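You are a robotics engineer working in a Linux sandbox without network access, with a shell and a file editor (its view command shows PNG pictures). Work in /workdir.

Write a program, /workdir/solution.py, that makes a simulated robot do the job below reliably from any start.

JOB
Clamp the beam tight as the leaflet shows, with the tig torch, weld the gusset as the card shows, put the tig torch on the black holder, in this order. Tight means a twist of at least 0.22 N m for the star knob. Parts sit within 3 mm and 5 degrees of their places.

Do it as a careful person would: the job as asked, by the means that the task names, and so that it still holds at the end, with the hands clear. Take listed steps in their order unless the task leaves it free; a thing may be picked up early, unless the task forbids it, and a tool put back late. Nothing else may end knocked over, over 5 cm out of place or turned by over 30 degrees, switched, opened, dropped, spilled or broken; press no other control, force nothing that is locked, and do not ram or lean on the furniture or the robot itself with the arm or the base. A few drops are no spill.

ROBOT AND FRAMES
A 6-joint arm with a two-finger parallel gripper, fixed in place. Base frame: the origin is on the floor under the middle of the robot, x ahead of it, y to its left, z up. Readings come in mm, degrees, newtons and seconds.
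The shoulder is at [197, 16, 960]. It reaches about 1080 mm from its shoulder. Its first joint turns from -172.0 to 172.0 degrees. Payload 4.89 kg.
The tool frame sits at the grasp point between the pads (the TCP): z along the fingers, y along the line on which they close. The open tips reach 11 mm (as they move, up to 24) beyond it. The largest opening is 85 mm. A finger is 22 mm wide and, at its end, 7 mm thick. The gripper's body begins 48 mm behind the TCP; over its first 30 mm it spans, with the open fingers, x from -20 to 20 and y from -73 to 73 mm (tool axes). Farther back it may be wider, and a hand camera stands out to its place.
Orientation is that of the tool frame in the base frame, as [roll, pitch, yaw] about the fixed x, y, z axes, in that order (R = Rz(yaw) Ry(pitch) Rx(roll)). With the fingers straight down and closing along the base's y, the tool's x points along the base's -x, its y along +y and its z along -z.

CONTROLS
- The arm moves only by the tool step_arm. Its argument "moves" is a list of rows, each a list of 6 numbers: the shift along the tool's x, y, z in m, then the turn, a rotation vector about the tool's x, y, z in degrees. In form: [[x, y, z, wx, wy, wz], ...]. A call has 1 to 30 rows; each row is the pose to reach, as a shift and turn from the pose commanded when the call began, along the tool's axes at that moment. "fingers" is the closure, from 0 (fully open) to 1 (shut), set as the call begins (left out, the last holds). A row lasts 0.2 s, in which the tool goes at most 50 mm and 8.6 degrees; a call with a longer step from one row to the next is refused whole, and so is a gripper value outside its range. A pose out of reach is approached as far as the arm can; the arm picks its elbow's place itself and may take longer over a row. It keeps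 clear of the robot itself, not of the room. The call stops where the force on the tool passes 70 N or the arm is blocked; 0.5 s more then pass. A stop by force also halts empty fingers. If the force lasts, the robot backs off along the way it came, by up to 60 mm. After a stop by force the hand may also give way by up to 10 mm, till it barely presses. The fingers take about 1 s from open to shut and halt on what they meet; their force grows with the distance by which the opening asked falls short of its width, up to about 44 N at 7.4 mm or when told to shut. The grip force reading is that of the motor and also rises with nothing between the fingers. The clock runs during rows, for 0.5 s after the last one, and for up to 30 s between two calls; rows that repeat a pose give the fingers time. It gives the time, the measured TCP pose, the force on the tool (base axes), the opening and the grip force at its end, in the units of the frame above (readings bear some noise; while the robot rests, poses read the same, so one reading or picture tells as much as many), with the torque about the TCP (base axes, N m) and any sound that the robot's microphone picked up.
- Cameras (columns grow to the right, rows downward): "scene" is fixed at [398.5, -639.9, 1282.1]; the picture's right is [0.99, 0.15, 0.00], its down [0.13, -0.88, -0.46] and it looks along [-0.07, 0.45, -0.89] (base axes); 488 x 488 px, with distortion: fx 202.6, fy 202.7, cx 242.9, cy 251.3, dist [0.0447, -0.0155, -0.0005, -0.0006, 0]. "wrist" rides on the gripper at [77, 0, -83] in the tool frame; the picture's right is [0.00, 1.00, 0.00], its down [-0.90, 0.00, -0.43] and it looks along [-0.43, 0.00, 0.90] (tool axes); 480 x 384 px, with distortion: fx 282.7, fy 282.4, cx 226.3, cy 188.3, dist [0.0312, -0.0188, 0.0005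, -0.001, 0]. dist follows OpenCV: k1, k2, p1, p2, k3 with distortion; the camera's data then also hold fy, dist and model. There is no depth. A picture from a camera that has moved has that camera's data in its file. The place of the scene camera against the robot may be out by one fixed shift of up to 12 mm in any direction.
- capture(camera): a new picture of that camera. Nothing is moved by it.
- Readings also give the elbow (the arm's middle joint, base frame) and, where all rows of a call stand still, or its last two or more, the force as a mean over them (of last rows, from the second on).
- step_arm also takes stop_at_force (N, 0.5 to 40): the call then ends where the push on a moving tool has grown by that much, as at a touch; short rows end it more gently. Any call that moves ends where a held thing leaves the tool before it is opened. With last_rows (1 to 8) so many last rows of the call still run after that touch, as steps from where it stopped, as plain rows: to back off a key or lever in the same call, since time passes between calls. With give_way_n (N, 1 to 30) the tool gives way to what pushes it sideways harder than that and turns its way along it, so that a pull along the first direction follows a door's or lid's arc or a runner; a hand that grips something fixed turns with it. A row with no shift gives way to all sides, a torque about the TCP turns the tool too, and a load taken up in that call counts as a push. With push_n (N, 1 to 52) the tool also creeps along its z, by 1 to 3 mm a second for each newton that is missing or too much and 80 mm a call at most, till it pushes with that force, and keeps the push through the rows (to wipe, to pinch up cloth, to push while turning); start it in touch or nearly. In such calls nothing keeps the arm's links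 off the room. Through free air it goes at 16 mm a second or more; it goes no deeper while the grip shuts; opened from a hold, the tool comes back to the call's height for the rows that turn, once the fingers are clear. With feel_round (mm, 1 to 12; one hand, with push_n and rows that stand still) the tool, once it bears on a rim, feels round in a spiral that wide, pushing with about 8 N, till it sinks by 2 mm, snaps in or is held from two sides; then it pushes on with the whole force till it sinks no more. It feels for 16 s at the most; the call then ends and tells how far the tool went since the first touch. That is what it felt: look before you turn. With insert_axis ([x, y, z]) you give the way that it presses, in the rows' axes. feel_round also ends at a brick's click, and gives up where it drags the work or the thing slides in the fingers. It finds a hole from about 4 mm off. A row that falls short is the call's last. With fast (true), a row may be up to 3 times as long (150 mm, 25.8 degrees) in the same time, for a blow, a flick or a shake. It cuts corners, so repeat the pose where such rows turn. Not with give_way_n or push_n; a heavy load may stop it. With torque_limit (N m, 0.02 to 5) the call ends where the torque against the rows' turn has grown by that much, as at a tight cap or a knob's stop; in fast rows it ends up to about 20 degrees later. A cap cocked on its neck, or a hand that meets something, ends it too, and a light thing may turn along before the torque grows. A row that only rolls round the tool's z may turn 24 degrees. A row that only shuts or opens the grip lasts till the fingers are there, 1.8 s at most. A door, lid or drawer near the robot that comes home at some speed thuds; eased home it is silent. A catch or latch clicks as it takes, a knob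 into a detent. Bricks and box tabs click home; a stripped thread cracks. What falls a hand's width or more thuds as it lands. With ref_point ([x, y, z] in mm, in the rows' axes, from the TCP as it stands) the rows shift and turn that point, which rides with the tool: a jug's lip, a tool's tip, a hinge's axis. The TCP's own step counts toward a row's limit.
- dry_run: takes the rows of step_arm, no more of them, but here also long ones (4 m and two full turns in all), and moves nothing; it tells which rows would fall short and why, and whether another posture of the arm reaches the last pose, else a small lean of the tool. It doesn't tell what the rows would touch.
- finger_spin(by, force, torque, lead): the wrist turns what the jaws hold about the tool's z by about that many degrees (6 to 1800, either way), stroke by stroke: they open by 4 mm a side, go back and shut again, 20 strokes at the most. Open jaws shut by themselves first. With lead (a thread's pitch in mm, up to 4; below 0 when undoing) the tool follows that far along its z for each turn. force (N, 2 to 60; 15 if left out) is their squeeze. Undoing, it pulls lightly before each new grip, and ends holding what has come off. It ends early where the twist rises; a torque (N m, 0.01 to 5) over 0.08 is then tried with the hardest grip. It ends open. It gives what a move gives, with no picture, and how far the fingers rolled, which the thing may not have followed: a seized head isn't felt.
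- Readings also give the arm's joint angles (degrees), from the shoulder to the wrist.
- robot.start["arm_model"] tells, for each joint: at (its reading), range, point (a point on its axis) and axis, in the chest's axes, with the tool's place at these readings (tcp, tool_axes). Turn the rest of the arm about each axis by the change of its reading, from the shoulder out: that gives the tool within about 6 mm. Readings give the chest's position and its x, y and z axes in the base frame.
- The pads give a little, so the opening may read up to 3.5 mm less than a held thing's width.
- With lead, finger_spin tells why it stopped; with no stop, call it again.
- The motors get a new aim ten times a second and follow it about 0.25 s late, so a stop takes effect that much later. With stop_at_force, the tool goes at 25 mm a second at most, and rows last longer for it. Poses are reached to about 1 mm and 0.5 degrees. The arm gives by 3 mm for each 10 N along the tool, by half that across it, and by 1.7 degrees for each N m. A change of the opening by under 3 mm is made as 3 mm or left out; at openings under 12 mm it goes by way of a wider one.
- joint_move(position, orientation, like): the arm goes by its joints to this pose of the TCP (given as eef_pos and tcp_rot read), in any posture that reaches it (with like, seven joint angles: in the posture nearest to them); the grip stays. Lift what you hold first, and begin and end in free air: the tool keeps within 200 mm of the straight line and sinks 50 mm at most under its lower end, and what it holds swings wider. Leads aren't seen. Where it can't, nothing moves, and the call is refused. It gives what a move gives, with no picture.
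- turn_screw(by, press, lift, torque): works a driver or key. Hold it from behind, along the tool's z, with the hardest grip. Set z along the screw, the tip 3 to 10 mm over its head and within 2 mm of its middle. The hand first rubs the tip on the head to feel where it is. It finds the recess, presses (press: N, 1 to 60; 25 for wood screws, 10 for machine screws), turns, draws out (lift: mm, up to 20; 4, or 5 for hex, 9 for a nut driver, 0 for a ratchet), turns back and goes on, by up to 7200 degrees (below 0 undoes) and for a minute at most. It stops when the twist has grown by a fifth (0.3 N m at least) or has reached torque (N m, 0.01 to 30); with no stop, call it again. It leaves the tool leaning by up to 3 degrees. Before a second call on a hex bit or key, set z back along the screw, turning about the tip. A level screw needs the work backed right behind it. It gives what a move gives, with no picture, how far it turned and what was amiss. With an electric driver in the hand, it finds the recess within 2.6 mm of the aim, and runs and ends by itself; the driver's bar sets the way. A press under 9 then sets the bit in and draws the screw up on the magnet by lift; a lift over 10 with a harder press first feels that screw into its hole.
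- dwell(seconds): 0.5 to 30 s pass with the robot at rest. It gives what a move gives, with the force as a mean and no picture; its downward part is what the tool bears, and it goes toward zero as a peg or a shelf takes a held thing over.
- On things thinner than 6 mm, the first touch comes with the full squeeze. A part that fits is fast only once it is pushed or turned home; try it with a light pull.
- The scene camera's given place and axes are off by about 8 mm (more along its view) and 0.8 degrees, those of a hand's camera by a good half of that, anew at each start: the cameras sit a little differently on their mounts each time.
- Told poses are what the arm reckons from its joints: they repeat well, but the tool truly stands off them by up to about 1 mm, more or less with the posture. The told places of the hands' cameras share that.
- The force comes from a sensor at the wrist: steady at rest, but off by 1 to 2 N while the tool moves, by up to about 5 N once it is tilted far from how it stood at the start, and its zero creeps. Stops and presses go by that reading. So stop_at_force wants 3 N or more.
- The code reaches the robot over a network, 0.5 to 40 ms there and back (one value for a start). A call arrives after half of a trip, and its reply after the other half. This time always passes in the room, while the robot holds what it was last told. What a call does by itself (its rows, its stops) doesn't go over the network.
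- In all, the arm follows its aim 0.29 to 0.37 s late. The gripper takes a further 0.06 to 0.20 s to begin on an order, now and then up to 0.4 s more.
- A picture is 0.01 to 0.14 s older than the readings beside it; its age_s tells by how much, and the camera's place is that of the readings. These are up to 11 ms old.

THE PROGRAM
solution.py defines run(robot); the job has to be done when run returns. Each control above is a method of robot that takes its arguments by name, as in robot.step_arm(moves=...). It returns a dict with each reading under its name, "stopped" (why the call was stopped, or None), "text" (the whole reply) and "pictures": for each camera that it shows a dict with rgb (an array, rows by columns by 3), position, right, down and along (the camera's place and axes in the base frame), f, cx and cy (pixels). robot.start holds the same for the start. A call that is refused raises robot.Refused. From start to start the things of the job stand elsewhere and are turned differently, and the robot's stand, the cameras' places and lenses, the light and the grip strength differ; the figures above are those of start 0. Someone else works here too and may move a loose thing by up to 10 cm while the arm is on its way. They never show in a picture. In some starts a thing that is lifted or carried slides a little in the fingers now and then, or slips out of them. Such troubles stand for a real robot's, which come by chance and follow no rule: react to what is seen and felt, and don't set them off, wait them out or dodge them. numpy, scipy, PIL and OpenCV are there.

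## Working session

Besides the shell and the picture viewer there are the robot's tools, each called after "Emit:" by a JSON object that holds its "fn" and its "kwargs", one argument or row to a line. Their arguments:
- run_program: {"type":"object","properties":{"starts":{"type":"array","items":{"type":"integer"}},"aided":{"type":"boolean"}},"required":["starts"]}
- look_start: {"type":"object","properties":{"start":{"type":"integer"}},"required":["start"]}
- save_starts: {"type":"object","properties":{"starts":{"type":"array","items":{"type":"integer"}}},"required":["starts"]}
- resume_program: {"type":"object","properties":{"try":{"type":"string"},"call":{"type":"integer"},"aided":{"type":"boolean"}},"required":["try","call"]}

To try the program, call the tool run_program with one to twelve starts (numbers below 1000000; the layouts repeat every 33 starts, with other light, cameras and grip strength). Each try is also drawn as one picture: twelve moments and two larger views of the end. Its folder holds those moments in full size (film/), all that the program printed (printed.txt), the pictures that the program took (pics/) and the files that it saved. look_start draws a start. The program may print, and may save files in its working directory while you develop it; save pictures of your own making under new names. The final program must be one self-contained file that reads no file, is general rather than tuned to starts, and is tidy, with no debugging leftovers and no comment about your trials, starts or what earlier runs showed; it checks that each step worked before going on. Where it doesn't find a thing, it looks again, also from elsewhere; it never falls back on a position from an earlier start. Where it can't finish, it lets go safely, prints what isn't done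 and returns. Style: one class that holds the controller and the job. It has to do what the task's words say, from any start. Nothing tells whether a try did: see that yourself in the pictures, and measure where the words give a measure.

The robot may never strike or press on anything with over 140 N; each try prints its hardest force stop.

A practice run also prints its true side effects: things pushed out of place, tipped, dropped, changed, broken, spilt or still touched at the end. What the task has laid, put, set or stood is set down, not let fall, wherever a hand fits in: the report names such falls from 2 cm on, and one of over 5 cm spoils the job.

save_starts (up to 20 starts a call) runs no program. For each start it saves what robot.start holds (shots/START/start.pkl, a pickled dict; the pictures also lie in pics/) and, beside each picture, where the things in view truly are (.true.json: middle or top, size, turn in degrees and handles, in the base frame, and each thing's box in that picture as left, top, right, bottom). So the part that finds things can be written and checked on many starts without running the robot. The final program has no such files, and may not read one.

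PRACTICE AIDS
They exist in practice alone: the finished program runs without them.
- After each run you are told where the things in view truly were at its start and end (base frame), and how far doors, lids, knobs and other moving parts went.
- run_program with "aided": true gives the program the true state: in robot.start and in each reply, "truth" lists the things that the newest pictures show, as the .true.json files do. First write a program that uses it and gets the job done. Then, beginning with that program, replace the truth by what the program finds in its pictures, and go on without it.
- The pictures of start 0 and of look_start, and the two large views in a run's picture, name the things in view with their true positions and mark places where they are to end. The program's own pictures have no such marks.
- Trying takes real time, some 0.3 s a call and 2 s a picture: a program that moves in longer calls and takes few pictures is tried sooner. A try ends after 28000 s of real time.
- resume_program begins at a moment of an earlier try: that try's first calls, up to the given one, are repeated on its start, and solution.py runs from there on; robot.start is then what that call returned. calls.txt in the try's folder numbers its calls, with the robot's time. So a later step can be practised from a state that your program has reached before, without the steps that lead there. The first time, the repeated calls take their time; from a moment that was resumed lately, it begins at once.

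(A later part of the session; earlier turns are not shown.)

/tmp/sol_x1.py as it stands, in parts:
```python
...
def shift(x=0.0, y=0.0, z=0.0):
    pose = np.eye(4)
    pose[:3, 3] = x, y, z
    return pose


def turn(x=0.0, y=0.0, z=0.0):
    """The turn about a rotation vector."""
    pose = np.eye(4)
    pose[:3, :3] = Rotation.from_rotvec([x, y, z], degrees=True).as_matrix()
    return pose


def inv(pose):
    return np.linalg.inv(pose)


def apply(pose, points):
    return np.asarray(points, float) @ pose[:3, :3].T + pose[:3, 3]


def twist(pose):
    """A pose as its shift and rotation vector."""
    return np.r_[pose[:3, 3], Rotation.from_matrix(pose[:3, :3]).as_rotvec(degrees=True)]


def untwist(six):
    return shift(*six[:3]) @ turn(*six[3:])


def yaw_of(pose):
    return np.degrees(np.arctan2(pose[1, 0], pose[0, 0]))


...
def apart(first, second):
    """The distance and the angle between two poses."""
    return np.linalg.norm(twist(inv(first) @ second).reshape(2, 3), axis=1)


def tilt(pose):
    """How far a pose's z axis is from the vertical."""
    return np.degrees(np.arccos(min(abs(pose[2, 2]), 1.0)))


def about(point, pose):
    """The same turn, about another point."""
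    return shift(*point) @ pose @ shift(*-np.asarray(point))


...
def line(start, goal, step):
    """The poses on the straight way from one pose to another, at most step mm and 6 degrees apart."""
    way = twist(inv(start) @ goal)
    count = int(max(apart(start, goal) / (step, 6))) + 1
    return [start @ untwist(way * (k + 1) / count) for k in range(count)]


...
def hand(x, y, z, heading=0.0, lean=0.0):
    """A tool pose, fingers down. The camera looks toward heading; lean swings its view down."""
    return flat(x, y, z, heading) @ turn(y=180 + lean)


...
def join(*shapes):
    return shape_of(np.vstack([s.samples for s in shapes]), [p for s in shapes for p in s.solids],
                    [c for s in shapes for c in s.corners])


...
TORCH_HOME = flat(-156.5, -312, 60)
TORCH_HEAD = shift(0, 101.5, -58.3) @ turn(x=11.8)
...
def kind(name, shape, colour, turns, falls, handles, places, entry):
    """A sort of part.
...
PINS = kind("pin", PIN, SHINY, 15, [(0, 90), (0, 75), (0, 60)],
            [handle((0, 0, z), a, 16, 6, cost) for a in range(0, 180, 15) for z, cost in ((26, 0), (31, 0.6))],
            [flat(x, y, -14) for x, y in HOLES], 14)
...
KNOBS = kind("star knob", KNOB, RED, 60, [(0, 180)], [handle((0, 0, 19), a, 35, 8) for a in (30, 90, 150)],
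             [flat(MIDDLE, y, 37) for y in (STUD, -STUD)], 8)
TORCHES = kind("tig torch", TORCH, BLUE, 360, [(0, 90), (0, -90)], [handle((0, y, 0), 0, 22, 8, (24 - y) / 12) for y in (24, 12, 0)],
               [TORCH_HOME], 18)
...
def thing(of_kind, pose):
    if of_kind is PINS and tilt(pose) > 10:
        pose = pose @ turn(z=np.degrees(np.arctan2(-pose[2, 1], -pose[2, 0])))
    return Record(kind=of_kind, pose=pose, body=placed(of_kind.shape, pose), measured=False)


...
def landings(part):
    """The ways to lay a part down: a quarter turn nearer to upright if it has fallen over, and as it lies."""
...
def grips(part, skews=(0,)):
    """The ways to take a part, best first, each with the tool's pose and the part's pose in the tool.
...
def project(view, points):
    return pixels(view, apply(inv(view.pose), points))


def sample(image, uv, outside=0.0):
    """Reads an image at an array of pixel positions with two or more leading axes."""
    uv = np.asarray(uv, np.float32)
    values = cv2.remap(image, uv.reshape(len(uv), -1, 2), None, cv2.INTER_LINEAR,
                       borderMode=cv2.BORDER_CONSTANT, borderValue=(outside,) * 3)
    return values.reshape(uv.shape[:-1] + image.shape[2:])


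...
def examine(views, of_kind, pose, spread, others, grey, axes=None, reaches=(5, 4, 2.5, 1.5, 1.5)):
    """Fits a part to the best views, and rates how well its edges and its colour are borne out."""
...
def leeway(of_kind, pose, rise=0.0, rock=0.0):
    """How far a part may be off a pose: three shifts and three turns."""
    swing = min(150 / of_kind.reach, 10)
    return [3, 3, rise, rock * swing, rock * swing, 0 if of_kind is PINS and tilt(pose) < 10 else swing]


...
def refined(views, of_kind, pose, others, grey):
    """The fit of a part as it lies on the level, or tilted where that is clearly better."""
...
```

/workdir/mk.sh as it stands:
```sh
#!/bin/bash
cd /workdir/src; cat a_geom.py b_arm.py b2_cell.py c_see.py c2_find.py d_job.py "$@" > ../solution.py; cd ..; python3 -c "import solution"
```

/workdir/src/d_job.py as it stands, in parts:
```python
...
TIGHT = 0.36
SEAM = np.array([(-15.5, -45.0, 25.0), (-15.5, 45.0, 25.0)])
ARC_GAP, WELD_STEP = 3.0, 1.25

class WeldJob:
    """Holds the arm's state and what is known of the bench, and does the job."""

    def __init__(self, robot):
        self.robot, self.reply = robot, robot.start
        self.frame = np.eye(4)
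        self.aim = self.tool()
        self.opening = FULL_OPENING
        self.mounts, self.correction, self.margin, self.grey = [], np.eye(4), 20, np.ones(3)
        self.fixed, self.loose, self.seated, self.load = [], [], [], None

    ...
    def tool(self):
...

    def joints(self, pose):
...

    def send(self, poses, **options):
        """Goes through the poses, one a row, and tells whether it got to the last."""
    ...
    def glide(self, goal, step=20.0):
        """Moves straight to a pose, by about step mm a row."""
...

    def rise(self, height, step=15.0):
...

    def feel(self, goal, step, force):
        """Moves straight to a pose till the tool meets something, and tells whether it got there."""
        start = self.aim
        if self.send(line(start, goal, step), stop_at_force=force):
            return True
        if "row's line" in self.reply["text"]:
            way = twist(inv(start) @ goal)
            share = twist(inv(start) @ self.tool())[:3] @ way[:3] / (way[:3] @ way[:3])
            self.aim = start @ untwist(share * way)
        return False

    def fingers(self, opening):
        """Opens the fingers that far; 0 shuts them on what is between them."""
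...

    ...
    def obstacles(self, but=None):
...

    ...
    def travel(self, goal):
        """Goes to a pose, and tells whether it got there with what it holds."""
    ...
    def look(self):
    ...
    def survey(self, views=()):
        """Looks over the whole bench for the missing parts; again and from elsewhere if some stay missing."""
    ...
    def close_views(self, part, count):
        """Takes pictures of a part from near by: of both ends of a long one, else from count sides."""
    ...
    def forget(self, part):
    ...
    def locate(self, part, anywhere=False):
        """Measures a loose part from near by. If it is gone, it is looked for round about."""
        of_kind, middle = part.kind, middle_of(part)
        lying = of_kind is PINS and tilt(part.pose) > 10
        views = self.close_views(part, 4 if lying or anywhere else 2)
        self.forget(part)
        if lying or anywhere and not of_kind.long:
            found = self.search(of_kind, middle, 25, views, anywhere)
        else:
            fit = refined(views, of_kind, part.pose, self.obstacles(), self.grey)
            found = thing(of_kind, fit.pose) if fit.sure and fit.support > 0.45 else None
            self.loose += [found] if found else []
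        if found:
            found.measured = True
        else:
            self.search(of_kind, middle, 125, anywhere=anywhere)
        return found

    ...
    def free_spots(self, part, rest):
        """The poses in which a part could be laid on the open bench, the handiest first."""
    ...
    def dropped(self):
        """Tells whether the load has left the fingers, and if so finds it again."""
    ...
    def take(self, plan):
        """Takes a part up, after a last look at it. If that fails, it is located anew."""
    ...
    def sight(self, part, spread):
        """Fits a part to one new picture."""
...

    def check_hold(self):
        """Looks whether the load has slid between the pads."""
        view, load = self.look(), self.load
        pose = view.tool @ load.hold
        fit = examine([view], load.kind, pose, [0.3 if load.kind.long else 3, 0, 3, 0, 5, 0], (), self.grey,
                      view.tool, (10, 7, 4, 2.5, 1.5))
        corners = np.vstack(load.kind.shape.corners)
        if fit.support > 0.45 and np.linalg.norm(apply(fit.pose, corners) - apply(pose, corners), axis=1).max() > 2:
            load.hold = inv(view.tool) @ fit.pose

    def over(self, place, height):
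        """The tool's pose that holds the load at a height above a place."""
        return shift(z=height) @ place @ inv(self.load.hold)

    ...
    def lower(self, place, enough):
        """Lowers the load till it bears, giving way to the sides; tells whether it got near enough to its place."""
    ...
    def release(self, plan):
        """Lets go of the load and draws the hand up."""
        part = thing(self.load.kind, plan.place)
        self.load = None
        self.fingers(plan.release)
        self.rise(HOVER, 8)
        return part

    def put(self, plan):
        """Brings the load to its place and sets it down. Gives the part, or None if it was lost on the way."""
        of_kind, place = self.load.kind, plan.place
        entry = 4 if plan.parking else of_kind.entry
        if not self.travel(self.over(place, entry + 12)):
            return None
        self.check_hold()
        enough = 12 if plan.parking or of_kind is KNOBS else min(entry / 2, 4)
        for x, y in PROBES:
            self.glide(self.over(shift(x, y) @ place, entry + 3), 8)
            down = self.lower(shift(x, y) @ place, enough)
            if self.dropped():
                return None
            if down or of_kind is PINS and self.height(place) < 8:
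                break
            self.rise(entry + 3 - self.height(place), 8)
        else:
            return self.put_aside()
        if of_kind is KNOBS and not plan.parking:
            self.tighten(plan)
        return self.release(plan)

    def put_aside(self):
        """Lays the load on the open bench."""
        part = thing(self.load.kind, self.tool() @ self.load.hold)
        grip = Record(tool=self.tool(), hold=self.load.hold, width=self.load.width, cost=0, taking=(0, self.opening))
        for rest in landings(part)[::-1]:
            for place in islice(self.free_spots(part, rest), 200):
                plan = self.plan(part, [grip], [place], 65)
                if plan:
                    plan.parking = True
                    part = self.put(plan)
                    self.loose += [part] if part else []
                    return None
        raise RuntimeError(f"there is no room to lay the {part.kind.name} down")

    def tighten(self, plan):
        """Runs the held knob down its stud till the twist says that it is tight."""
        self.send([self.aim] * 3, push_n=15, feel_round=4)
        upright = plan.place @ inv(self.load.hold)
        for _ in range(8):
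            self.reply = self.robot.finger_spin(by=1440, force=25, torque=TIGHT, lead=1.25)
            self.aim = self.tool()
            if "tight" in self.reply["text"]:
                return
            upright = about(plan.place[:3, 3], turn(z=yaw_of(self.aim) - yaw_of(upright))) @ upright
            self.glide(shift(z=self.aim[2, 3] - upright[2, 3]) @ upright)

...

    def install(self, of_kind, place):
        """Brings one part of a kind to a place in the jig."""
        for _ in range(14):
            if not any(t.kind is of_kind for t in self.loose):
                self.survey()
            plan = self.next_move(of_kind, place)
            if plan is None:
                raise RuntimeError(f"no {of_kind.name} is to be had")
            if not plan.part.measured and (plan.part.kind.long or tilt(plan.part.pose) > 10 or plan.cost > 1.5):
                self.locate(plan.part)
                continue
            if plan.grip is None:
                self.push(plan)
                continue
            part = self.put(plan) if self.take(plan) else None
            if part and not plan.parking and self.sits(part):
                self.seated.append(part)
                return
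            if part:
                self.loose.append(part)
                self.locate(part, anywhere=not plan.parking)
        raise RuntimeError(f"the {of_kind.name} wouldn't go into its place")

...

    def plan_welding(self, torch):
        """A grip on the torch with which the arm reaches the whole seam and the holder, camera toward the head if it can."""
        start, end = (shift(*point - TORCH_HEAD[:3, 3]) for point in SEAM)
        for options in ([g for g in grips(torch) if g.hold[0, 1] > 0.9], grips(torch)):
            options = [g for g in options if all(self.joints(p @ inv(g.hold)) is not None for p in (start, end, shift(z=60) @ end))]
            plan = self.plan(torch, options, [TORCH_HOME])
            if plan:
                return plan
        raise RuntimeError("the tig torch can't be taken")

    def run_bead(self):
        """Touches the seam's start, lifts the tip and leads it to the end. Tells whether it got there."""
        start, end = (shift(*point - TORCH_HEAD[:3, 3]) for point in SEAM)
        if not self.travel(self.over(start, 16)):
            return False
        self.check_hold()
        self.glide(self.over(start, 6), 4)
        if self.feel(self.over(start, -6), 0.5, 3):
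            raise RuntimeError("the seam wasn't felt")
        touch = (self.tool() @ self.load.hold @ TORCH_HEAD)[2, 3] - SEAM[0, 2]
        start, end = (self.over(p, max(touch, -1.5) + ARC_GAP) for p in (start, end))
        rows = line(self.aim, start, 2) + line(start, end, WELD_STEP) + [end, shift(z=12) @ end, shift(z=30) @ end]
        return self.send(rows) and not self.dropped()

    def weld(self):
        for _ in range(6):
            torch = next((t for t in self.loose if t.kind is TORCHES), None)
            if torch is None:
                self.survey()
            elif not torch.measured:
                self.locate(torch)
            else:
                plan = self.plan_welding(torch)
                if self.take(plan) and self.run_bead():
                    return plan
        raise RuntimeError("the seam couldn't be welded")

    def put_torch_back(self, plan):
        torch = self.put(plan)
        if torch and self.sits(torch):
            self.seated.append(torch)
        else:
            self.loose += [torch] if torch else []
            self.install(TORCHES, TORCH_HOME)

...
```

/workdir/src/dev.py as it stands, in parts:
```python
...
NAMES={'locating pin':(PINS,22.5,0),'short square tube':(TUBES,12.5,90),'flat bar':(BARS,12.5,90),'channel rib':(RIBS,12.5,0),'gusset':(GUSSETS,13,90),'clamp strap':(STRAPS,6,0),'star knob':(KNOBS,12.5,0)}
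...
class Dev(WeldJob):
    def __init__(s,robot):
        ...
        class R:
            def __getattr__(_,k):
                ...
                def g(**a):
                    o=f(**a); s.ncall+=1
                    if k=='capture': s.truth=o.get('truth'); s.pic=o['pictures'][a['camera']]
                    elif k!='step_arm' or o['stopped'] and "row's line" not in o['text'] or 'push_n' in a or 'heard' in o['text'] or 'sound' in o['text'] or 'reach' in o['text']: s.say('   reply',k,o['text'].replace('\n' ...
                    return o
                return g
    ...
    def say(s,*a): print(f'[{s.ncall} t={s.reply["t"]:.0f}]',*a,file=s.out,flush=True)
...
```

View /workdir/v/a.png

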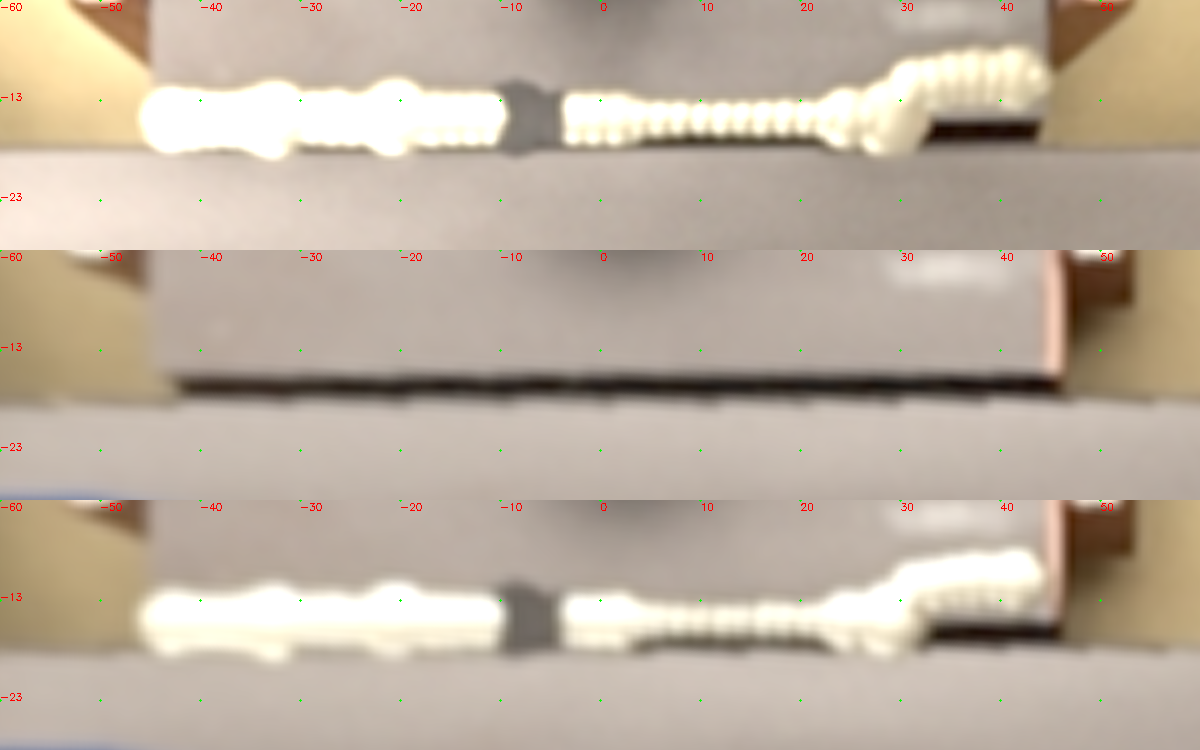

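```bash
cd /workdir && python3 - <<'E'
import re
p='src/d_job.py'; s=open(p).read()
def sub(a,b,new):
    global s
    i=s.index(a); j=s.index(b,i); s=s[:i]+new+s[j:]
def rep(a,b):
    global s
    assert s.count(a)==1,(a,s.count(a)); s=s.replace(a,b)
sub('SEAM = np.array','\n\nclass WeldJob','''SEAM_X, SEAM_Z, SEAM_ENDS = -16.0, 25.0, (-45.5, 46.5)
SEAM_MARKS = np.arange(-42.0, 43.0, 2.0)
ARC_GAP, WELD_STEP = 3.2, 1.25
''')
rep('''                    self.forget(part)
                    self.rise(32, 8)
''','''                    self.load.seen = self.see_hold(self.load.hold, [1, 1, 1, 1, 1, 1]).hold
                    self.forget(part)
                    self.rise(32, 8)
''')
sub('    def check_hold','    def over(','''    def see_hold(self, hold, spread, reaches=(4, 2.5, 1.5)):
        """Fits the load to a new picture, from a guess at how it sits in the hand."""
        view = self.look()
        fit = examine([view], self.load.kind, view.tool @ hold, spread, (), self.grey, view.tool @ shift(z=12), reaches)
        fit.hold = inv(view.tool) @ fit.pose
        return fit

    def check_hold(self):
        """Looks whether the load has slid between the pads since it was taken."""
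        load = self.load
        spread = [0.05, 0.3, 0.3, 0.3, 3, 0.3] if load.kind.long else [1, 0.3, 1.5, 0.3, 3, 0.3]
        fit = self.see_hold(load.seen, spread, (12, 9, 6, 4, 2.5, 1.5))
        corners = np.vstack(load.kind.shape.corners)
        moved = np.linalg.norm(apply(fit.hold, corners) - apply(load.seen, corners), axis=1).max()
        if fit.support > 0.3 and moved > (14 if load.kind.long else 2):
            slide = twist(fit.hold @ inv(load.seen)) * [1, 0, 1, 0, 1, 0]
            load.hold, load.seen = untwist(slide) @ load.hold, fit.hold

''')
sub('    def tighten','    def install','''    def tighten(self, place):
        """Runs the held knob down its stud till the twist says that it is tight, and tells whether it did."""
        self.send([self.aim] * 3, push_n=15, feel_round=4)
        upright = place @ inv(self.load.hold)
        for _ in range(6):
            self.reply = self.robot.finger_spin(by=1080, force=25, torque=TIGHT, lead=1.25)
            self.aim = self.tool()
            if "rose to the torque" in (self.reply["stopped"] or ""):
                return True
            if self.height(place) < -5:
                break
            upright = about(place[:3, 3], turn(z=yaw_of(self.aim) - yaw_of(upright))) @ upright
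            self.glide(shift(z=self.aim[2, 3] - upright[2, 3]) @ upright)
        return False

    def sits(self, part):
        """Looks whether a part that was just let go sits in its place."""
        if part.kind is KNOBS:
            view = self.look()
            fit = max((examine([view], KNOBS, shift(z=z) @ part.pose @ turn(z=yaw), [0.4, 0.4, 2, 0, 0, 10], self.fixed, self.grey)
                       for z in (0, 3, 6) for yaw in (0, 20, 40)), key=lambda f: f.support)
            return fit.support > 0.35 and fit.pose[2, 3] < part.pose[2, 3] + 2
        fit = self.sight(part, leeway(part.kind, part.pose))
        if fit.support < 0.45 or (apart(fit.pose, part.pose) > (2.2, 3)).any():
            fit = refined(self.close_views(part, 4), part.kind, part.pose, self.obstacles(), self.grey)
        return fit.support > 0.42 and (apart(fit.pose, part.pose) < (2.6, 4)).all()

''')
rep('''        if of_kind is KNOBS and not plan.parking:
            self.tighten(plan)
        return self.release(plan)
''','''        plan.parking = plan.parking or of_kind is KNOBS and not self.tighten(place)
        return self.release(plan)
''')
rep('''        self.fingers(plan.release)
''','''        self.fingers(max(plan.release, self.reply["width"]))
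''')
sub('    def plan_welding','    def put_torch_back','''    def plan_welding(self, torch):
        """A grip on the torch with which the arm reaches the whole seam and the holder, camera toward the head if it can."""
        stations = [torch_at(SEAM_ENDS[0], 0), torch_at(SEAM_ENDS[1], 0), INSPECTION]
        for options in ([g for g in grips(torch) if g.hold[0, 1] > 0.9], grips(torch)):
            options = [g for g in options if all(self.joints(p @ inv(g.hold)) is not None for p in stations)]
            plan = self.plan(torch, options, [TORCH_HOME])
            if plan:
                return plan
        raise RuntimeError("the tig torch can't be taken")

    def seam_brightness(self):
        """How bright the seam is at each of its marks, against the steel beside it."""
        view = self.look()
        strips = [[(SEAM_X + x, y, SEAM_Z) for y in SEAM_MARKS] for x in (-1, 0, 1, -9, 7)]
        light = sample(view.image, project(view, strips)).mean(2)
        return light[:3].mean(0) / light[3:].mean(0)

    def touch(self, y, inset, depth):
        """Lowers the tip onto the gusset's edge by small steps. Gives the height at which it bears, or None."""
        forces = []
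        for height in range(5, -depth - 1, -1):
            self.send([self.over(torch_at(y, height, inset), 0)] * 4)
            forces.append(self.reply.get("mean force", self.reply["wrist_force"])[2])
            if forces[-1] > np.median(forces) + 1.1:
                return self.height(torch_at(y, 0))
        return None

    def run_bead(self, first, last, attempt):
        """Touches the seam, lifts the tip, leads it from first to last and lifts it away."""
        y, inset = min(first + 2.5 + attempt, last - 4), 2 + attempt / 3
        if not self.travel(self.over(torch_at(y, 12, inset), 0)):
            return
        self.check_hold()
        self.glide(self.over(torch_at(y, 6, inset), 0))
        level = self.touch(y, inset, 3 + 2 * attempt)
        rows = []
        if level is not None:
            lifted, start, end = (self.over(torch_at(at, level + ARC_GAP), 0) for at in (y - 1, first, last))
            rows = [lifted] + line(lifted, start, WELD_STEP) + line(start, end, WELD_STEP) + [end]
        away = rows[-1] if rows else self.aim
        self.send(rows + [shift(z=15) @ away, shift(z=30) @ away])
        self.dropped()

    def take_torch(self):
        for _ in range(6):
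            torch = next((t for t in self.loose if t.kind is TORCHES), None)
            if torch is None:
                self.survey()
            elif not torch.measured:
                self.locate(torch)
            else:
                plan = self.plan_welding(torch)
                if self.take(plan):
                    return plan
        raise RuntimeError("the tig torch couldn't be taken")

    def weld(self):
        """Welds the seam, and goes again over any stretch that a picture shows to be bare."""
        plan, before, attempt = None, None, 0
        for _ in range(12):
            plan = plan if self.load else self.take_torch()
            if not self.travel(self.over(INSPECTION, 0)):
                continue
            brightness = self.seam_brightness()
            before = brightness if before is None else before
            bare = SEAM_MARKS[brightness < before + 0.15]
            if not len(bare):
                return plan
            if attempt == 4:
                break
            self.run_bead(max(bare[0] - 6, SEAM_ENDS[0]), min(bare[-1] + 6, SEAM_ENDS[1]), attempt)
            attempt += 1
        raise RuntimeError("the seam couldn't be welded")

''')
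rep('''ARC_GAP, WELD_STEP = 3.2, 1.25
''','''ARC_GAP, WELD_STEP = 3.2, 1.25


def torch_at(y, height, inset=0.0):
    """The torch's pose with its tip over a point of the seam, or inset from it toward the gusset."""
    return shift(*(SEAM_X + inset, y, SEAM_Z + height) - TORCH_HEAD[:3, 3])


INSPECTION = torch_at(52, 45, -35)
''')
rep('''        """Lays the load on the open bench."""
        part = thing(self.load.kind, self.tool() @ self.load.hold)
        grip = Record(tool=self.tool(), hold=self.load.hold, width=self.load.width, cost=0, taking=(0, self.opening))
        for rest in landings(part)[::-1]:
            for place in islice(self.free_spots(part, rest), 200):
                plan = self.plan(part, [grip], [place], 65)
                if plan:
                    plan.parking = True
                    part = self.put(plan)
                    self.loose += [part] if part else []
                    return None
''','''        """Lays the load on the open bench; the torch goes back on its holder."""
        part = thing(self.load.kind, self.tool() @ self.load.hold)
        grip = Record(tool=self.tool(), hold=self.load.hold, width=self.load.width, cost=0, taking=(0, self.opening))
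        spots = chain(*(islice(self.free_spots(part, rest), 200) for rest in landings(part)[::-1]))
        for place in TORCHES.places if part.kind is TORCHES else spots:
            plan = self.plan(part, [grip], [place], 65)
            if plan:
                plan.parking = True
                part = self.put(plan)
                self.loose += [part] if part else []
                return None
''')
rep('''        entry = 4 if plan.parking else of_kind.entry
''','''        entry = 4 if plan.parking and of_kind is not TORCHES else of_kind.entry
''')
rep('''            if down or of_kind is PINS and self.height(place) < 8:
                break
            self.rise(entry + 3 - self.height(place), 8)
        else:
            return self.put_aside()
''','''            if down or of_kind is PINS and self.height(place) < 8:
                break
            self.rise(entry + 3 - self.height(place), 8)
        else:
            if not plan.parking:
                return self.put_aside()
            self.lower(place, enough)
''')
open(p,'w').write(s)

p='src/dev.py'; s=open(p).read()
sub('    def check_hold','    def feel','''    def true_hold(s):
        L=s.load; mid=apply(s.frame@s.tool()@L.hold,L.kind.middle)
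        c=[t for t in s.truth or () if np.linalg.norm(np.array(t['centre'])-mid)<40 and (NAMES.get(t['name'],[TORCHES if 'torch' in t['name'] else None])[0] is L.kind)]
        return f"true {(s.frame@s.tool())[:3,:3].T@(np.array(c[0]['centre'])-mid)} tilt {c[0]['tilt']}/{tilt(s.tool()@L.hold):.0f}" if c else ''
    def see_hold(s,hold,spread,*a):
        s.tag=('held ' if a else 'grasped ')+s.load.kind.name; f=super().see_hold(hold,spread,*a)
        s.msg=f'{twist(f.hold@inv(hold))} sup {f.support:.2f} w {s.reply["width"]} {s.true_hold()}'
        if not a: s.say('  grasped',s.msg)
        return f
    def check_hold(s):
        h=s.load.hold; super().check_hold(); s.say('  held',s.msg,'CHANGED' if h is not s.load.hold else '')
    def seam_brightness(s):
        s.tag='seam'; b=super().seam_brightness(); s.say('  seam',(b*100).round().astype(int).tolist()); return b
    def touch(s,*a):
        r=super().touch(*a); s.say('  touch',a,r,s.reply.get('mean force'),(s.tool()@s.load.hold@TORCH_HEAD)[:3,3]); return r
    def tighten(s,place):
        r=super().tighten(place); s.say('  TIGHT',r,'h %.1f'%s.height(place)); return r
''')
rep("""s.say('   reply',k,o['text'].replace('\\n',' | ')[:900])""","""s.say('   reply',k,' | '.join(l for l in o['text'].split('\\n') if not l.startswith(('chest','elbow','joint','t:','wrist_torque','grip_f'))))""")
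rep("k=='capture'","k=='capture'")
open(p,'w').write(s)
E
./mk.sh dev.py; grep -n "def sits" -A3 src/dev.py
```

```text
87:    def sits(s,part):
88-        s.tag='sits '+part.kind.name; r=super().sits(part)
89-        if not r or s.log[-1]['call']!=s.ncall or s.opening==85: s.say('  SITS',r,s.fitmsg())
90-        return r
```

Emit:
{"fn": "run_program", "kwargs": {
  "starts": [1,4,22,31],
  "aided": true
}}

```text
start 1: the program ran to its end; ended at 1024 s after 418 calls; force stops 0; side effects: none; picture: runs/019_start1/film.png
truly, at the start (base frame, mm): locating pin middle [768.0, 37.0, 762.0], turned 27.0 degrees; locating pin middle [737.0, 322.0, 762.0], turned 17.0 degrees; locating pin middle [588.0, -170.0, 754.0], turned -104.0 degrees; locating pin middle [880.0, -62.0, 762.0], turned -180.0 degrees; locating pin middle [697.0, 95.0, 762.0], turned 21.0 degrees; locating pin middle [614.0, 220.0, 762.0], turned 175.0 degrees; short square tube middle [553.0, -211.0, 752.0], turned -91.0 degrees; flat bar middle [512.0, -44.0, 752.0], turned 89.0 degrees; channel rib middle [637.0, 23.0, 752.0], turned 168.0 degrees; channel rib middle [895.0, 101.0, 752.0], turned 127.0 degrees; gusset middle [603.0, 125.0, 753.0], turned 109.0 degrees; clamp strap middle [823.0, -451.0, 746.0], turned 81.0 degrees; clamp strap middle [690.0, -473.0, 746.0], turned -13.0 degrees; star knob middle [783.0, -538.0, 752.0], turned -118.0 degrees; star knob middle [525.0, -427.0, 752.0], turned -24.0 degrees; tig torch middle [595.0, -497.0, 805.0], turned -90.0 degrees
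truly, at the end (base frame, mm): locating pin middle [722.0, -369.0, 767.0], turned -48.0 degrees; locating pin middle [722.0, -30.0, 767.0], turned -96.0 degrees; locating pin middle [701.0, -69.0, 767.0], turned -133.0 degrees; locating pin middle [802.0, -329.0, 767.0], turned 121.0 degrees; locating pin middle [802.0, -69.0, 767.0], turned -70.0 degrees; locating pin middle [701.0, -329.0, 767.0], turned 70.0 degrees; short square tube middle [723.0, -198.0, 770.0], turned -90.0 degrees; flat bar middle [790.0, -200.0, 770.0], turned 90.0 degrees; channel rib middle [762.0, -344.0, 770.0], turned -90.0 degrees; channel rib middle [760.0, -54.0, 770.0], turned -90.0 degrees; gusset middle [761.0, -199.0, 792.0], turned 90.0 degrees; clamp strap middle [760.0, -304.0, 789.0], turned 90.0 degrees; clamp strap middle [761.0, -94.0, 789.0], turned 90.0 degrees; star knob middle [760.0, -305.0, 808.0], turned -85.0 degrees; star knob middle [760.0, -95.0, 808.0], turned 35.0 degrees; tig torch middle [595.0, -498.0, 805.0], turned -90.0 degrees
The beam is clamped, the gusset is welded and the tig torch is on its holder.

start 4: the program crashed; ended at 125 s after 73 calls; force stops 0; side effects: jig pin is still touched; picture: runs/019_start4/film.png
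truly, at the start (base frame, mm): locating pin middle [647.0, 32.0, 762.0], turned 162.0 degrees; locating pin middle [970.0, 161.0, 762.0], turned -153.0 degrees; locating pin middle [916.0, -56.0, 748.0], turned 86.0 degrees; locating pin middle [764.0, 111.0, 762.0], turned 5.0 degrees; locating pin middle [973.0, -20.0, 762.0], turned 41.0 degrees; locating pin middle [724.0, 55.0, 762.0], turned -156.0 degrees; short square tube middle [614.0, -266.0, 752.0], turned -96.0 degrees; flat bar middle [675.0, -230.0, 756.0], turned -90.0 degrees; channel rib middle [942.0, -282.0, 752.0], turned 179.0 degrees; channel rib middle [797.0, 214.0, 752.0], turned 54.0 degrees; gusset middle [640.0, -27.0, 753.0], turned 3.0 degrees; clamp strap middle [847.0, -654.0, 746.0], turned -144.0 degrees; clamp strap middle [701.0, -463.0, 746.0], turned 179.0 degrees; star knob middle [935.0, -564.0, 752.0], turned -14.0 degrees; star knob middle [791.0, -518.0, 752.0], turned -71.0 degrees; tig torch middle [645.0, -547.0, 805.0], turned -90.0 degrees
truly, at the end (base frame, mm): locating pin middle [647.0, 32.0, 762.0], turned 162.0 degrees; locating pin middle [970.0, 161.0, 762.0], turned -153.0 degrees; locating pin middle [916.0, -56.0, 748.0], turned 86.0 degrees; locating pin middle [764.0, 111.0, 762.0], turned 5.0 degrees; locating pin middle [973.0, -20.0, 763.0], turned 41.0 degrees; locating pin middle [724.0, 55.0, 762.0], turned -156.0 degrees; short square tube middle [614.0, -266.0, 752.0], turned -96.0 degrees; flat bar middle [675.0, -230.0, 756.0], turned -90.0 degrees; channel rib middle [942.0, -282.0, 752.0], turned 179.0 degrees; channel rib middle [797.0, 214.0, 752.0], turned 54.0 degrees; gusset middle [640.0, -27.0, 753.0], turned 3.0 degrees;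 leaflet middle [1140.0, 97.0, 873.0], turned -94.0 degrees; weld card middle [1096.0, -290.0, 851.0], turned -90.0 degrees
Traceback (most recent call last):
  File "solution.py", line 1652, in run
    try: a.run()
         ~~~~~^^
  File "solution.py", line 1548, in run
    self.clamp()
    ~~~~~~~~~~^^
  File "solution.py", line 1453, in clamp
    self.install(of_kind, place)
    ~~~~~~~~~~~~^^^^^^^^^^^^^^^^
  File "solution.py", line 1603, in install
    s.checkpoint(); s.say('=====',k.name,place[:2,3]); return super().install(k,place)
                                                              ~~~~~~~~~~~~~~~^^^^^^^^^
  File "solution.py", line 1437, in install
    part = self.put(plan) if self.take(plan) else None
                             ~~~~~~~~~^^^^^^
  File "solution.py", line 1618, in take
    s.tag='hover '+plan.part.kind.name; r=super().take(plan)
                                          ~~~~~~~~~~~~^^^^^^
  File "solution.py", line 1287, in take
    self.load.seen = self.see_hold(self.load.hold, [1, 1, 1, 1, 1, 1]).hold
                     ~~~~~~~~~~~~~^^^^^^^^^^^^^^^^^^^^^^^^^^^^^^^^^^^^
  File "solution.py", line 1626, in see_hold
    s.msg=f'{twist(f.hold@inv(hold))} sup {f.support:.2f} w {s.reply["width"]} {s.true_hold()}'
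                                                                                ~~~~~~~~~~~^^
  File "solution.py", line 1622, in true_hold
    c=[t for t in s.truth or () if np.linalg.norm(np.array(t['centre'])-mid)<40 and (NAMES.get(t['name'],[TORCHES if 'torch' in t['name'] else None])[0] is L.kind)]
                                                           ~^^^^^^^^^^
KeyError: 'centre'

start 22: the program ran to its end; ended at 549 s after 283 calls; force stops 0; side effects: none; picture: runs/019_start22/film.png
truly, at the start (base frame, mm): locating pin middle [904.0, 200.0, 762.0], turned -160.0 degrees; locating pin middle [928.0, 115.0, 762.0], turned -72.0 degrees; locating pin middle [942.0, 355.0, 762.0], turned -8.0 degrees; locating pin middle [641.0, 329.0, 762.0], turned -172.0 degrees; locating pin middle [714.0, 322.0, 762.0], turned 170.0 degrees; locating pin middle [731.0, 370.0, 762.0], turned 160.0 degrees; short square tube middle [618.0, -70.0, 752.0], turned -92.0 degrees; flat bar middle [675.0, -80.0, 756.0], turned -90.0 degrees; channel rib middle [950.0, 31.0, 752.0], turned -40.0 degrees; channel rib middle [739.0, 233.0, 752.0], turned -176.0 degrees; gusset middle [657.0, 178.0, 753.0], turned 23.0 degrees; clamp strap middle [900.0, -416.0, 746.0], turned -25.0 degrees; clamp strap middle [699.0, -366.0, 746.0], turned -3.0 degrees; star knob middle [756.0, -360.0, 752.0], turned 27.0 degrees; star knob middle [829.0, -448.0, 752.0], turned -71.0 degrees; tig torch middle [645.0, -397.0, 805.0], turned -90.0 degrees
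truly, at the end (base frame, mm): locating pin middle [852.0, 31.0, 767.0], turned -161.0 degrees; locating pin middle [852.0, -229.0, 767.0], turned -65.0 degrees; locating pin middle [751.0, 31.0, 767.0], turned -16.0 degrees; locating pin middle [751.0, -229.0, 767.0], turned 83.0 degrees; locating pin middle [772.0, -268.0, 767.0], turned 96.0 degrees; locating pin middle [772.0, 70.0, 767.0], turned 47.0 degrees; short square tube middle [772.0, -100.0, 770.0], turned -90.0 degrees; flat bar middle [839.0, -100.0, 770.0], turned -90.0 degrees; channel rib middle [809.0, -244.0, 770.0], turned 90.0 degrees; channel rib middle [809.0, 46.0, 770.0], turned 90.0 degrees; gusset middle [810.0, -99.0, 792.0], turned 90.0 degrees; clamp strap middle [810.0, -204.0, 789.0], turned 90.0 degrees; clamp strap middle [699.0, -366.0, 746.0], turned -3.0 degrees; star knob middle [756.0, -360.0, 752.0], turned 27.0 degrees; star knob middle [829.0, -448.0, 752.0], turned -71.0 degrees; tig torch middle [645.0, -397.0, 805.0], turned -90.0 degrees
Stopped because no strap is to be had. Not done: clamping the beam, welding the gusset, putting the tig torch on its holder.

start 31: the program ran to its end; ended at 972 s after 436 calls; force stops 0; side effects: none; picture: runs/019_start31/film.png
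truly, at the start (base frame, mm): locating pin middle [713.0, -361.0, 762.0], turned -124.0 degrees; locating pin middle [783.0, -518.0, 762.0], turned -160.0 degrees; locating pin middle [600.0, -330.0, 762.0], turned 55.0 degrees; locating pin middle [644.0, -419.0, 762.0], turned -84.0 degrees; locating pin middle [366.0, -524.0, 748.0], turned 42.0 degrees; locating pin middle [442.0, -375.0, 762.0], turned -13.0 degrees; short square tube middle [280.0, -568.0, 752.0], turned -130.0 degrees; flat bar middle [228.0, -762.0, 752.0], turned 39.0 degrees; channel rib middle [528.0, -330.0, 752.0], turned 107.0 degrees; channel rib middle [710.0, -427.0, 752.0], turned -136.0 degrees; gusset middle [492.0, -477.0, 753.0], turned -116.0 degrees; clamp strap middle [280.0, -1003.0, 746.0], turned -51.0 degrees; clamp strap middle [125.0, -998.0, 746.0], turned -164.0 degrees; star knob middle [140.0, -725.0, 752.0], turned 143.0 degrees; star knob middle [183.0, -921.0, 752.0], turned 19.0 degrees; tig torch middle [69.0, -843.0, 805.0], turned -135.0 degrees
truly, at the end (base frame, mm): locating pin middle [262.0, -800.0, 767.0], turned 176.0 degrees; locating pin middle [250.0, -843.0, 767.0], turned -27.0 degrees; locating pin middle [333.0, -871.0, 767.0], turned -99.0 degrees; locating pin middle [425.0, -411.0, 748.0], turned 41.0 degrees; short square tube middle [280.0, -568.0, 752.0], turned -130.0 degrees; flat bar middle [228.0, -762.0, 752.0], turned 39.0 degrees; channel rib middle [528.0, -330.0, 752.0], turned 107.0 degrees; gusset middle [492.0, -477.0, 753.0], turned -116.0 degrees; clamp strap middle [280.0, -1003.0, 746.0], turned -51.0 degrees; clamp strap middle [125.0, -998.0, 746.0], turned -164.0 degrees; star knob middle [140.0, -725.0,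 752.0], turned 143.0 degrees; star knob middle [183.0, -921.0, 752.0], turned 19.0 degrees; tig torch middle [69.0, -843.0, 805.0], turned -135.0 degrees
The pin slipped out of the fingers.
Stopped because the pin wouldn't go into its place. Not done: clamping the beam, welding the gusset, putting the tig torch on its holder.
```

```bash
cd /workdir && sed -i "s/if np.linalg.norm(np.array(t\['centre'\])-mid)<40/if 'centre' in t and np.linalg.norm(np.array(t['centre'])-mid)<40/" src/dev.py && sq() { sed -e 's/  */ /g; s/\[ /[/g; s/-0\. /0 /g; s/ 0\. / 0 /g; s/array(//g' ; }; grep -E "grasped|held|touch|seam|TIGHT|SITS" runs/019_start1/dev.txt | sq | cut -c1-170 | head -70
```

```text
[121 t=184] grasped [1. 0.4 0.5 -0.3 0.5 0 ] sup 0.59 w 16.0 true [1.3 0.3 -0.3] tilt 0/0
[124 t=189] held [0 0.1 0 -0.1 -0.2 0 ] sup 0.76 w 16.0 true [1.2 -0.3 0.2] tilt 0/0 
[136 t=206] grasped [0.4 0.5 0.3 -0.1 -0.4 0 ] sup 0.60 w 16.0 true [1.4 0.4 0.2] tilt 0/0
[139 t=214] held [0.4 0 -0.4 0 0.2 0 ] sup 0.71 w 16.0 true [0.5 -0.2 -0.1] tilt 0/0 
[151 t=231] grasped [0.5 0.3 0.3 -0.2 0.2 0 ] sup 0.53 w 16.0 true [1.4 -0.3 -0.6] tilt 1/0
[154 t=237] held [0.2 0.1 -0.1 0 0.2 0 ] sup 0.79 w 16.0 true [0.5 -0.9 0 ] tilt 0/0 
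[166 t=254] grasped [0.6 0.6 0.2 0 0.2 0 ] sup 0.67 w 16.0 true [1.1 0 0.5] tilt 0/0
[169 t=262] held [0.4 0 -0.5 0.1 -0.1 0 ] sup 0.79 w 16.0 true [0.5 -1. -0.3] tilt 0/0 
[181 t=280] grasped [0.5 0.6 0.1 0.2 0.1 0 ] sup 0.50 w 15.6 true [0.9 -0.6 -0.5] tilt 0/0
[184 t=286] held [0.5 0 -0.5 0 -0.4 0 ] sup 0.77 w 15.6 true [-0.4 -0.4 0.1] tilt 0/0 
[205 t=336] grasped [0 0.6 0.1 0 0 0.1] sup 0.57 w 16.0 true [0.1 -0.4 0.5] tilt 60/60
[208 t=342] held [-0.1 0 0. 0 1.4 0 ] sup 0.82 w 16.0 true [-0.8 0 0.3] tilt 1/0 
[225 t=366] grasped [0.2 0.1 2.4 -0.1 -0.9 0.1] sup 0.71 w 24.8 true [-0.1 -0.7 0.5] tilt 0/0
[228 t=371] held [-0.4 0.4 0 0 2. 0 ] sup 0.65 w 24.8 true [0.4 -0.5 0.2] tilt 0/0 
[245 t=398] grasped [0.1 0.6 0.3 0.1 -0.3 0 ] sup 0.89 w 8.1 true [-1. 0.3 0.5] tilt 0/0
[248 t=404] held [0. 0 0 0 -0.2 0 ] sup 0.90 w 8.1 true [-0.9 -0.2 -0.4] tilt 0/0 
[260 t=423] grasped [-1.3 0.5 0.7 -0.2 0.9 0 ] sup 0.72 w 24.8 true [-1.7 0.6 0.4] tilt 0/0
[263 t=430] held [-0.8 0 0.1 0 1.2 0 ] sup 0.82 w 24.8 true [-0.7 -0.5 -0.1] tilt 0/0 
[275 t=452] grasped [-0.7 0.4 0.7 -0.1 1. 0.1] sup 0.72 w 24.8 true [-0.6 0 0.5] tilt 0/0
[278 t=459] held [-0.6 0 0.1 0 0.9 0 ] sup 0.81 w 24.8 true [-0.7 -0.3 -0.2] tilt 0/0 
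[290 t=478] grasped [0.1 0.3 0.6 -0.4 -0.1 -0.1] sup 0.67 w 20.0 true [1.1 -0.3 0 ] tilt 0/0
[293 t=484] held [0.3 0 0 0 -0.4 -0.1] sup 0.61 w 20.0 true [0.6 0.4 0.4] tilt 0/0 
[306 t=507] grasped [-0.1 0.6 0.6 -0.1 -0.5 -0.1] sup 0.85 w 22.0 true [-0.6 -0.1 -0.1] tilt 0/0
[309 t=512] held [0.2 0 0 0 -0.3 0 ] sup 0.84 w 22.0 true [-0.2 0.8 0 ] tilt 0/0 
[326 t=546] grasped [-1. 0.5 1. 0.1 0 0.1] sup 0.87 w 22.0 true [-1.1 -0.1 0.3] tilt 0/0
[329 t=553] held [0.3 0 -0.1 0 -0.2 0.1] sup 0.89 w 22.0 true [-1.1 -0.6 0 ] tilt 0/0 
[341 t=573] grasped [-0.5 0.3 0.8 -0.1 0.4 -0.1] sup 0.51 w 35.2 true [0.3 0.6 -0.5] tilt 0/0
[344 t=578] held [-0.5 0 0.3 0 0.8 0 ] sup 0.52 w 35.2 true [0.8 0.5 0.1] tilt 0/0 
[347 t=581] reply step_arm eef_pos: [759.9, -303.7, 835.4] | tcp_rot: [180.0, -0.6, -60.2] | wrist_force: [0.2, -0.4, 2.0] | mean force: [0.34, -1.39, 7.19] | width: 35.2
[352 t=750] TIGHT True h 4.0
[362 t=762] grasped [-1. 0.4 0.8 -0.3 0.5 0.2] sup 0.59 w 35.2 true [0.1 -0.5 -0.5] tilt 0/0
[365 t=770] held [-0.6 0 0.4 0 1.7 0 ] sup 0.62 w 35.2 true [-0.1 -0.4 0 ] tilt 1/0 
[368 t=772] reply step_arm eef_pos: [760.2, -94.3, 835.9] | tcp_rot: [-180.0, 0.5, -179.9] | wrist_force: [0.7, 0.6, 1.1] | mean force: [0.53, 0.06, 8.13] | width: 35.2 |
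[373 t=943] TIGHT True h 5.0
[388 t=967] grasped [-0.6 0.5 0 -0.1 0 -0.2] sup 0.42 w 22.0 true [-2.4 -0.6 0.2] tilt 0/0
[391 t=972] seam [53, 52, 53, 55, 55, 51, 53, 54, 51, 59, 60, 56, 57, 54, 60, 57, 56, 56, 56, 65, 64, 61, 56, 67, 68, 65, 59, 53, 62, 62, 61, 55, 56, 59, 56, 54, 57, 59, 
[393 t=974] held [0.1 0.3 -3.9 0 -0.4 -0.1] sup 0.41 w 22.0 true [-2.9 -0.1 -0.3] tilt 0/0 CHANGED
[398 t=981] touch (-43.0, 2.0, 3) 2.963693639956915 [0.02, 0.53, -0.09] [-14.4 -42.8 28. ]
[403 t=1000] seam [205, 171, 174, 190, 177, 165, 160, 157, 157, 162, 167, 177, 191, 196, 205, 199, 187, 182, 177, 182, 187, 187, 190, 185, 181, 180, 178, 181, 177, 177, 1
[405 t=1004] held [0.3 0.2 -1.1 0.1 -0.3 -0.2] sup 0.47 w 22.0 true [-2.6 0.3 3.7] tilt 1/0 
```

```bash
cd /workdir && sq() { sed -e 's/  */ /g; s/\[ /[/g; s/-0\. /0 /g; s/ 0\. / 0 /g; s/array(//g' ; }; grep -E "survey" runs/019_start31/dev.txt | sq| cut -c1-250; awk '/=====/{n++} n==6' runs/019_start31/dev.txt | grep -v '^\[[0-9 t=]*\]  \.' | sq | cut -c1-210 | head -48
```

```text
[66 t=90] survey missing [] [('pin', [-149.5, 136.7, -12.6, 173.4, 77.6]))] 117
[210 t=383] ===== pin [-50.5 130. ]
[210 t=383] plan pin [-149.5 136.7 -12.6 173.4 77.6] c7.2 lean 30/48 skew 0 open 30/24 8s
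[219 t=408] locate pin [-149.5 136.7 -12.6 173.4 77.6] -> close [[-149.3, 137.2, -10. , 176.4, 90. ])] d[0 0 0 0 0 0.] sup 0.30 col 0.60 seen 227
[219 t=408] plan PARK [-187.5 258.3 -10. 176.4 90. ] pin [-149.3 137.2 -10. 176.4 90. ] c0.1 lean 0/0 skew 0 open 30/24 10s
[222 t=423] hover pin d[0. 0 0.1 -0.2 0 0. ] sup 0.58 col 0.82 seen 54
[226 t=428] grasped [0. -0.4 0.2 0 0.4 -0.1] sup 0.39 w 15.6 true [-1.3 -0.5 -0.3] tilt 90/90
[227 t=430] take True 15.6 hold dev [0.3 0 -0.1 0 0 0 ]
[229 t=432] held [-0.4 0 0.4 0 0.7 0.1] sup 0.56 w 15.6 true [-0.7 0.4 0.1] tilt 89/90 
[231 t=436] felt at [-0.1 0.3 4.1] F [0.4 0 1.1] T [-4. -1. 4.]
[231 t=436] lower True [-0.1 -0.3 0.1 0 0.1 0 ]
[242 t=457] locate pin [-187.5 258.3 -10. 176.4 90. ] -> close [[-187.7, 258.2, -10. , 176.6, 90. ])] d[-0.8 0.3 0 0.5 1. 0.3] sup 0.27 col 0.50 seen 257
[242 t=457] plan pin [-187.7 258.2 -10. 176.6 90. ] c7.0 lean 50/40 skew 0 open 30/24 8s
[246 t=477] hover pin d[0. -0.6 0 -0.8 0 0. ] sup 0.46 col 0.78 seen 69
[248 t=478] reply step_arm eef_pos: [411.0, -396.8, 784.7] | tcp_rot: [179.8, -50.0, -48.4] | wrist_force: [-0.4, -0.5, -0.2] | width: 30.4 | out of reach, approached as far as the arm can: row 4 (row 4: the ar
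[248 t=479] felt at [-0.1 -0.4 19.1] F [0.1 -0.6 -0.2] T [-4. -9. 0.]
[258 t=500] locate pin [-187.7 258.2 -10. 176.6 90. ] -> close [[-187.6, 258.2, -10. , 176.3, 90. ])] d[0 0.2 0 0.3 0 -0.2] sup 0.29 col 0.60 seen 256
[258 t=500] take False 85.1
[258 t=500] plan pin [-187.6 258.2 -10. 176.3 90. ] c7.0 lean 50/40 skew 0 open 30/24 7s
[262 t=520] hover pin d[0. -0.4 -0.1 -0.5 0 0. ] sup 0.47 col 0.80 seen 69
[264 t=521] reply step_arm eef_pos: [411.7, -396.8, 785.2] | tcp_rot: [179.7, -49.8, -48.6] | wrist_force: [0.0, -0.1, 0.0] | width: 30.4 | out of reach, approached as far as the arm can: row 4 (row 4: the arm 
[264 t=522] felt at [0.2 0 19.6] F [0.1 -0.1 0 ] T [-8. -7. -6.]
[274 t=544] locate pin [-187.6 258.2 -10. 176.3 90. ] -> close [[-187.7, 258.3, -10. , 176.3, 90. ])] d[0. 0 0. 0 0 0.] sup 0.28 col 0.61 seen 256
[274 t=544] take False 85.1
[274 t=544] plan pin [-187.7 258.3 -10. 176.3 90. ] c7.0 lean 50/40 skew 0 open 30/24 11s
[278 t=564] hover pin d[0. -0.8 0.2 2.3 0 0 ] sup 0.46 col 0.62 seen 69
[280 t=565] reply step_arm eef_pos: [412.0, -396.5, 785.6] | tcp_rot: [179.8, -50.1, -48.4] | wrist_force: [-0.2, -0.5, 0.5] | width: 30.4 | out of reach, approached as far as the arm can: row 4 (row 4: the arm
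[280 t=567] felt at [0.4 0.3 20. ] F [0.2 -0.5 0.5] T [-4. 1. -5.]
[290 t=588] locate pin [-187.7 258.3 -10. 176.3 90. ] -> close [[-187.6, 258.3, -10. , 176.4, 90. ])] d[-0.2 0.8 0.8 1.6 0 -0.9] sup 0.24 col 0.52 seen 257
[290 t=588] take False 85.1
[290 t=588] plan pin [-187.6 258.3 -10. 176.4 90. ] c7.0 lean 50/40 skew 0 open 30/24 6s
[294 t=606] hover pin d[0. -1. 0.2 2.3 0 0 ] sup 0.40 col 0.61 seen 69
[296 t=607] reply step_arm eef_pos: [411.4, -396.5, 785.2] | tcp_rot: [179.9, -50.2, -48.7] | wrist_force: [-0.7, -0.3, 0.1] | width: 29.7 | out of reach, approached as far as the arm can: row 4 (row 4: the arm
[296 t=608] felt at [-0.2 -0.1 19.6] F [-0.3 -0.7 0.1] T [-2. -11. 0.]
[306 t=629] locate pin [-187.6 258.3 -10. 176.4 90. ] -> close [[-187.6, 258. , -10. , 176. , 90. ])] d[1. -0.2 -0.3 0.1 0 -0.1] sup 0.24 col 0.64 seen 260
[306 t=629] take False 84.7
[306 t=629] plan pin [-187.6 258. -10. 176. 90. ] c7.0 lean 50/40 skew 0 open 30/24 5s
[310 t=646] hover pin d[0. -0.9 0.3 2.3 0 0 ] sup 0.44 col 0.61 seen 69
[312 t=647] reply step_arm eef_pos: [411.5, -396.4, 785.7] | tcp_rot: [179.8, -50.0, -49.1] | wrist_force: [0.4, -0.1, 0.8] | width: 29.7 | out of reach, approached as far as the arm can: row 4 (row 4: the arm 
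[312 t=649] felt at [-0.2 0.1 20.1] F [0.4 0.2 0.8] T [-11. 4. -12.]
[322 t=670] locate pin [-187.6 258. -10. 176. 90. ] -> close [[-187.8, 258.3, -10. , 176.2, 90. ])] d[0.1 -0.5 0.1 -0.7 0 0.4] sup 0.25 col 0.57 seen 259
[322 t=670] take False 85.1
[322 t=670] plan pin [-187.8 258.3 -10. 176.2 90. ] c7.0 lean 50/40 skew 0 open 30/24 7s
[326 t=687] hover pin d[0. -0.7 0.3 2.6 0 0 ] sup 0.40 col 0.61 seen 69
[328 t=688] reply step_arm eef_pos: [411.3, -396.3, 785.3] | tcp_rot: [-180.0, -50.0, -48.7] | wrist_force: [-0.4, 0.2, 0.2] | width: 29.7 | out of reach, approached as far as the arm can: row 4 (row 4: the arm
[328 t=690] felt at [-0.2 -0.1 19.7] F [-0.4 -0.1 0.2] T [-8. -8. -5.]
[338 t=711] locate pin [-187.8 258.3 -10. 176.2 90. ] -> close [[-188.1, 258.1, -10. , 172.8, 90. ])] d[0. 0.1 0.1 0.1 0 -0.1] sup 0.27 col 0.57 seen 256
[338 t=711] take False 85.1
[338 t=711] plan pin [-188.1 258.1 -10. 172.8 90. ] c7.0 lean 50/40 skew 0 open 30/24 7s
```

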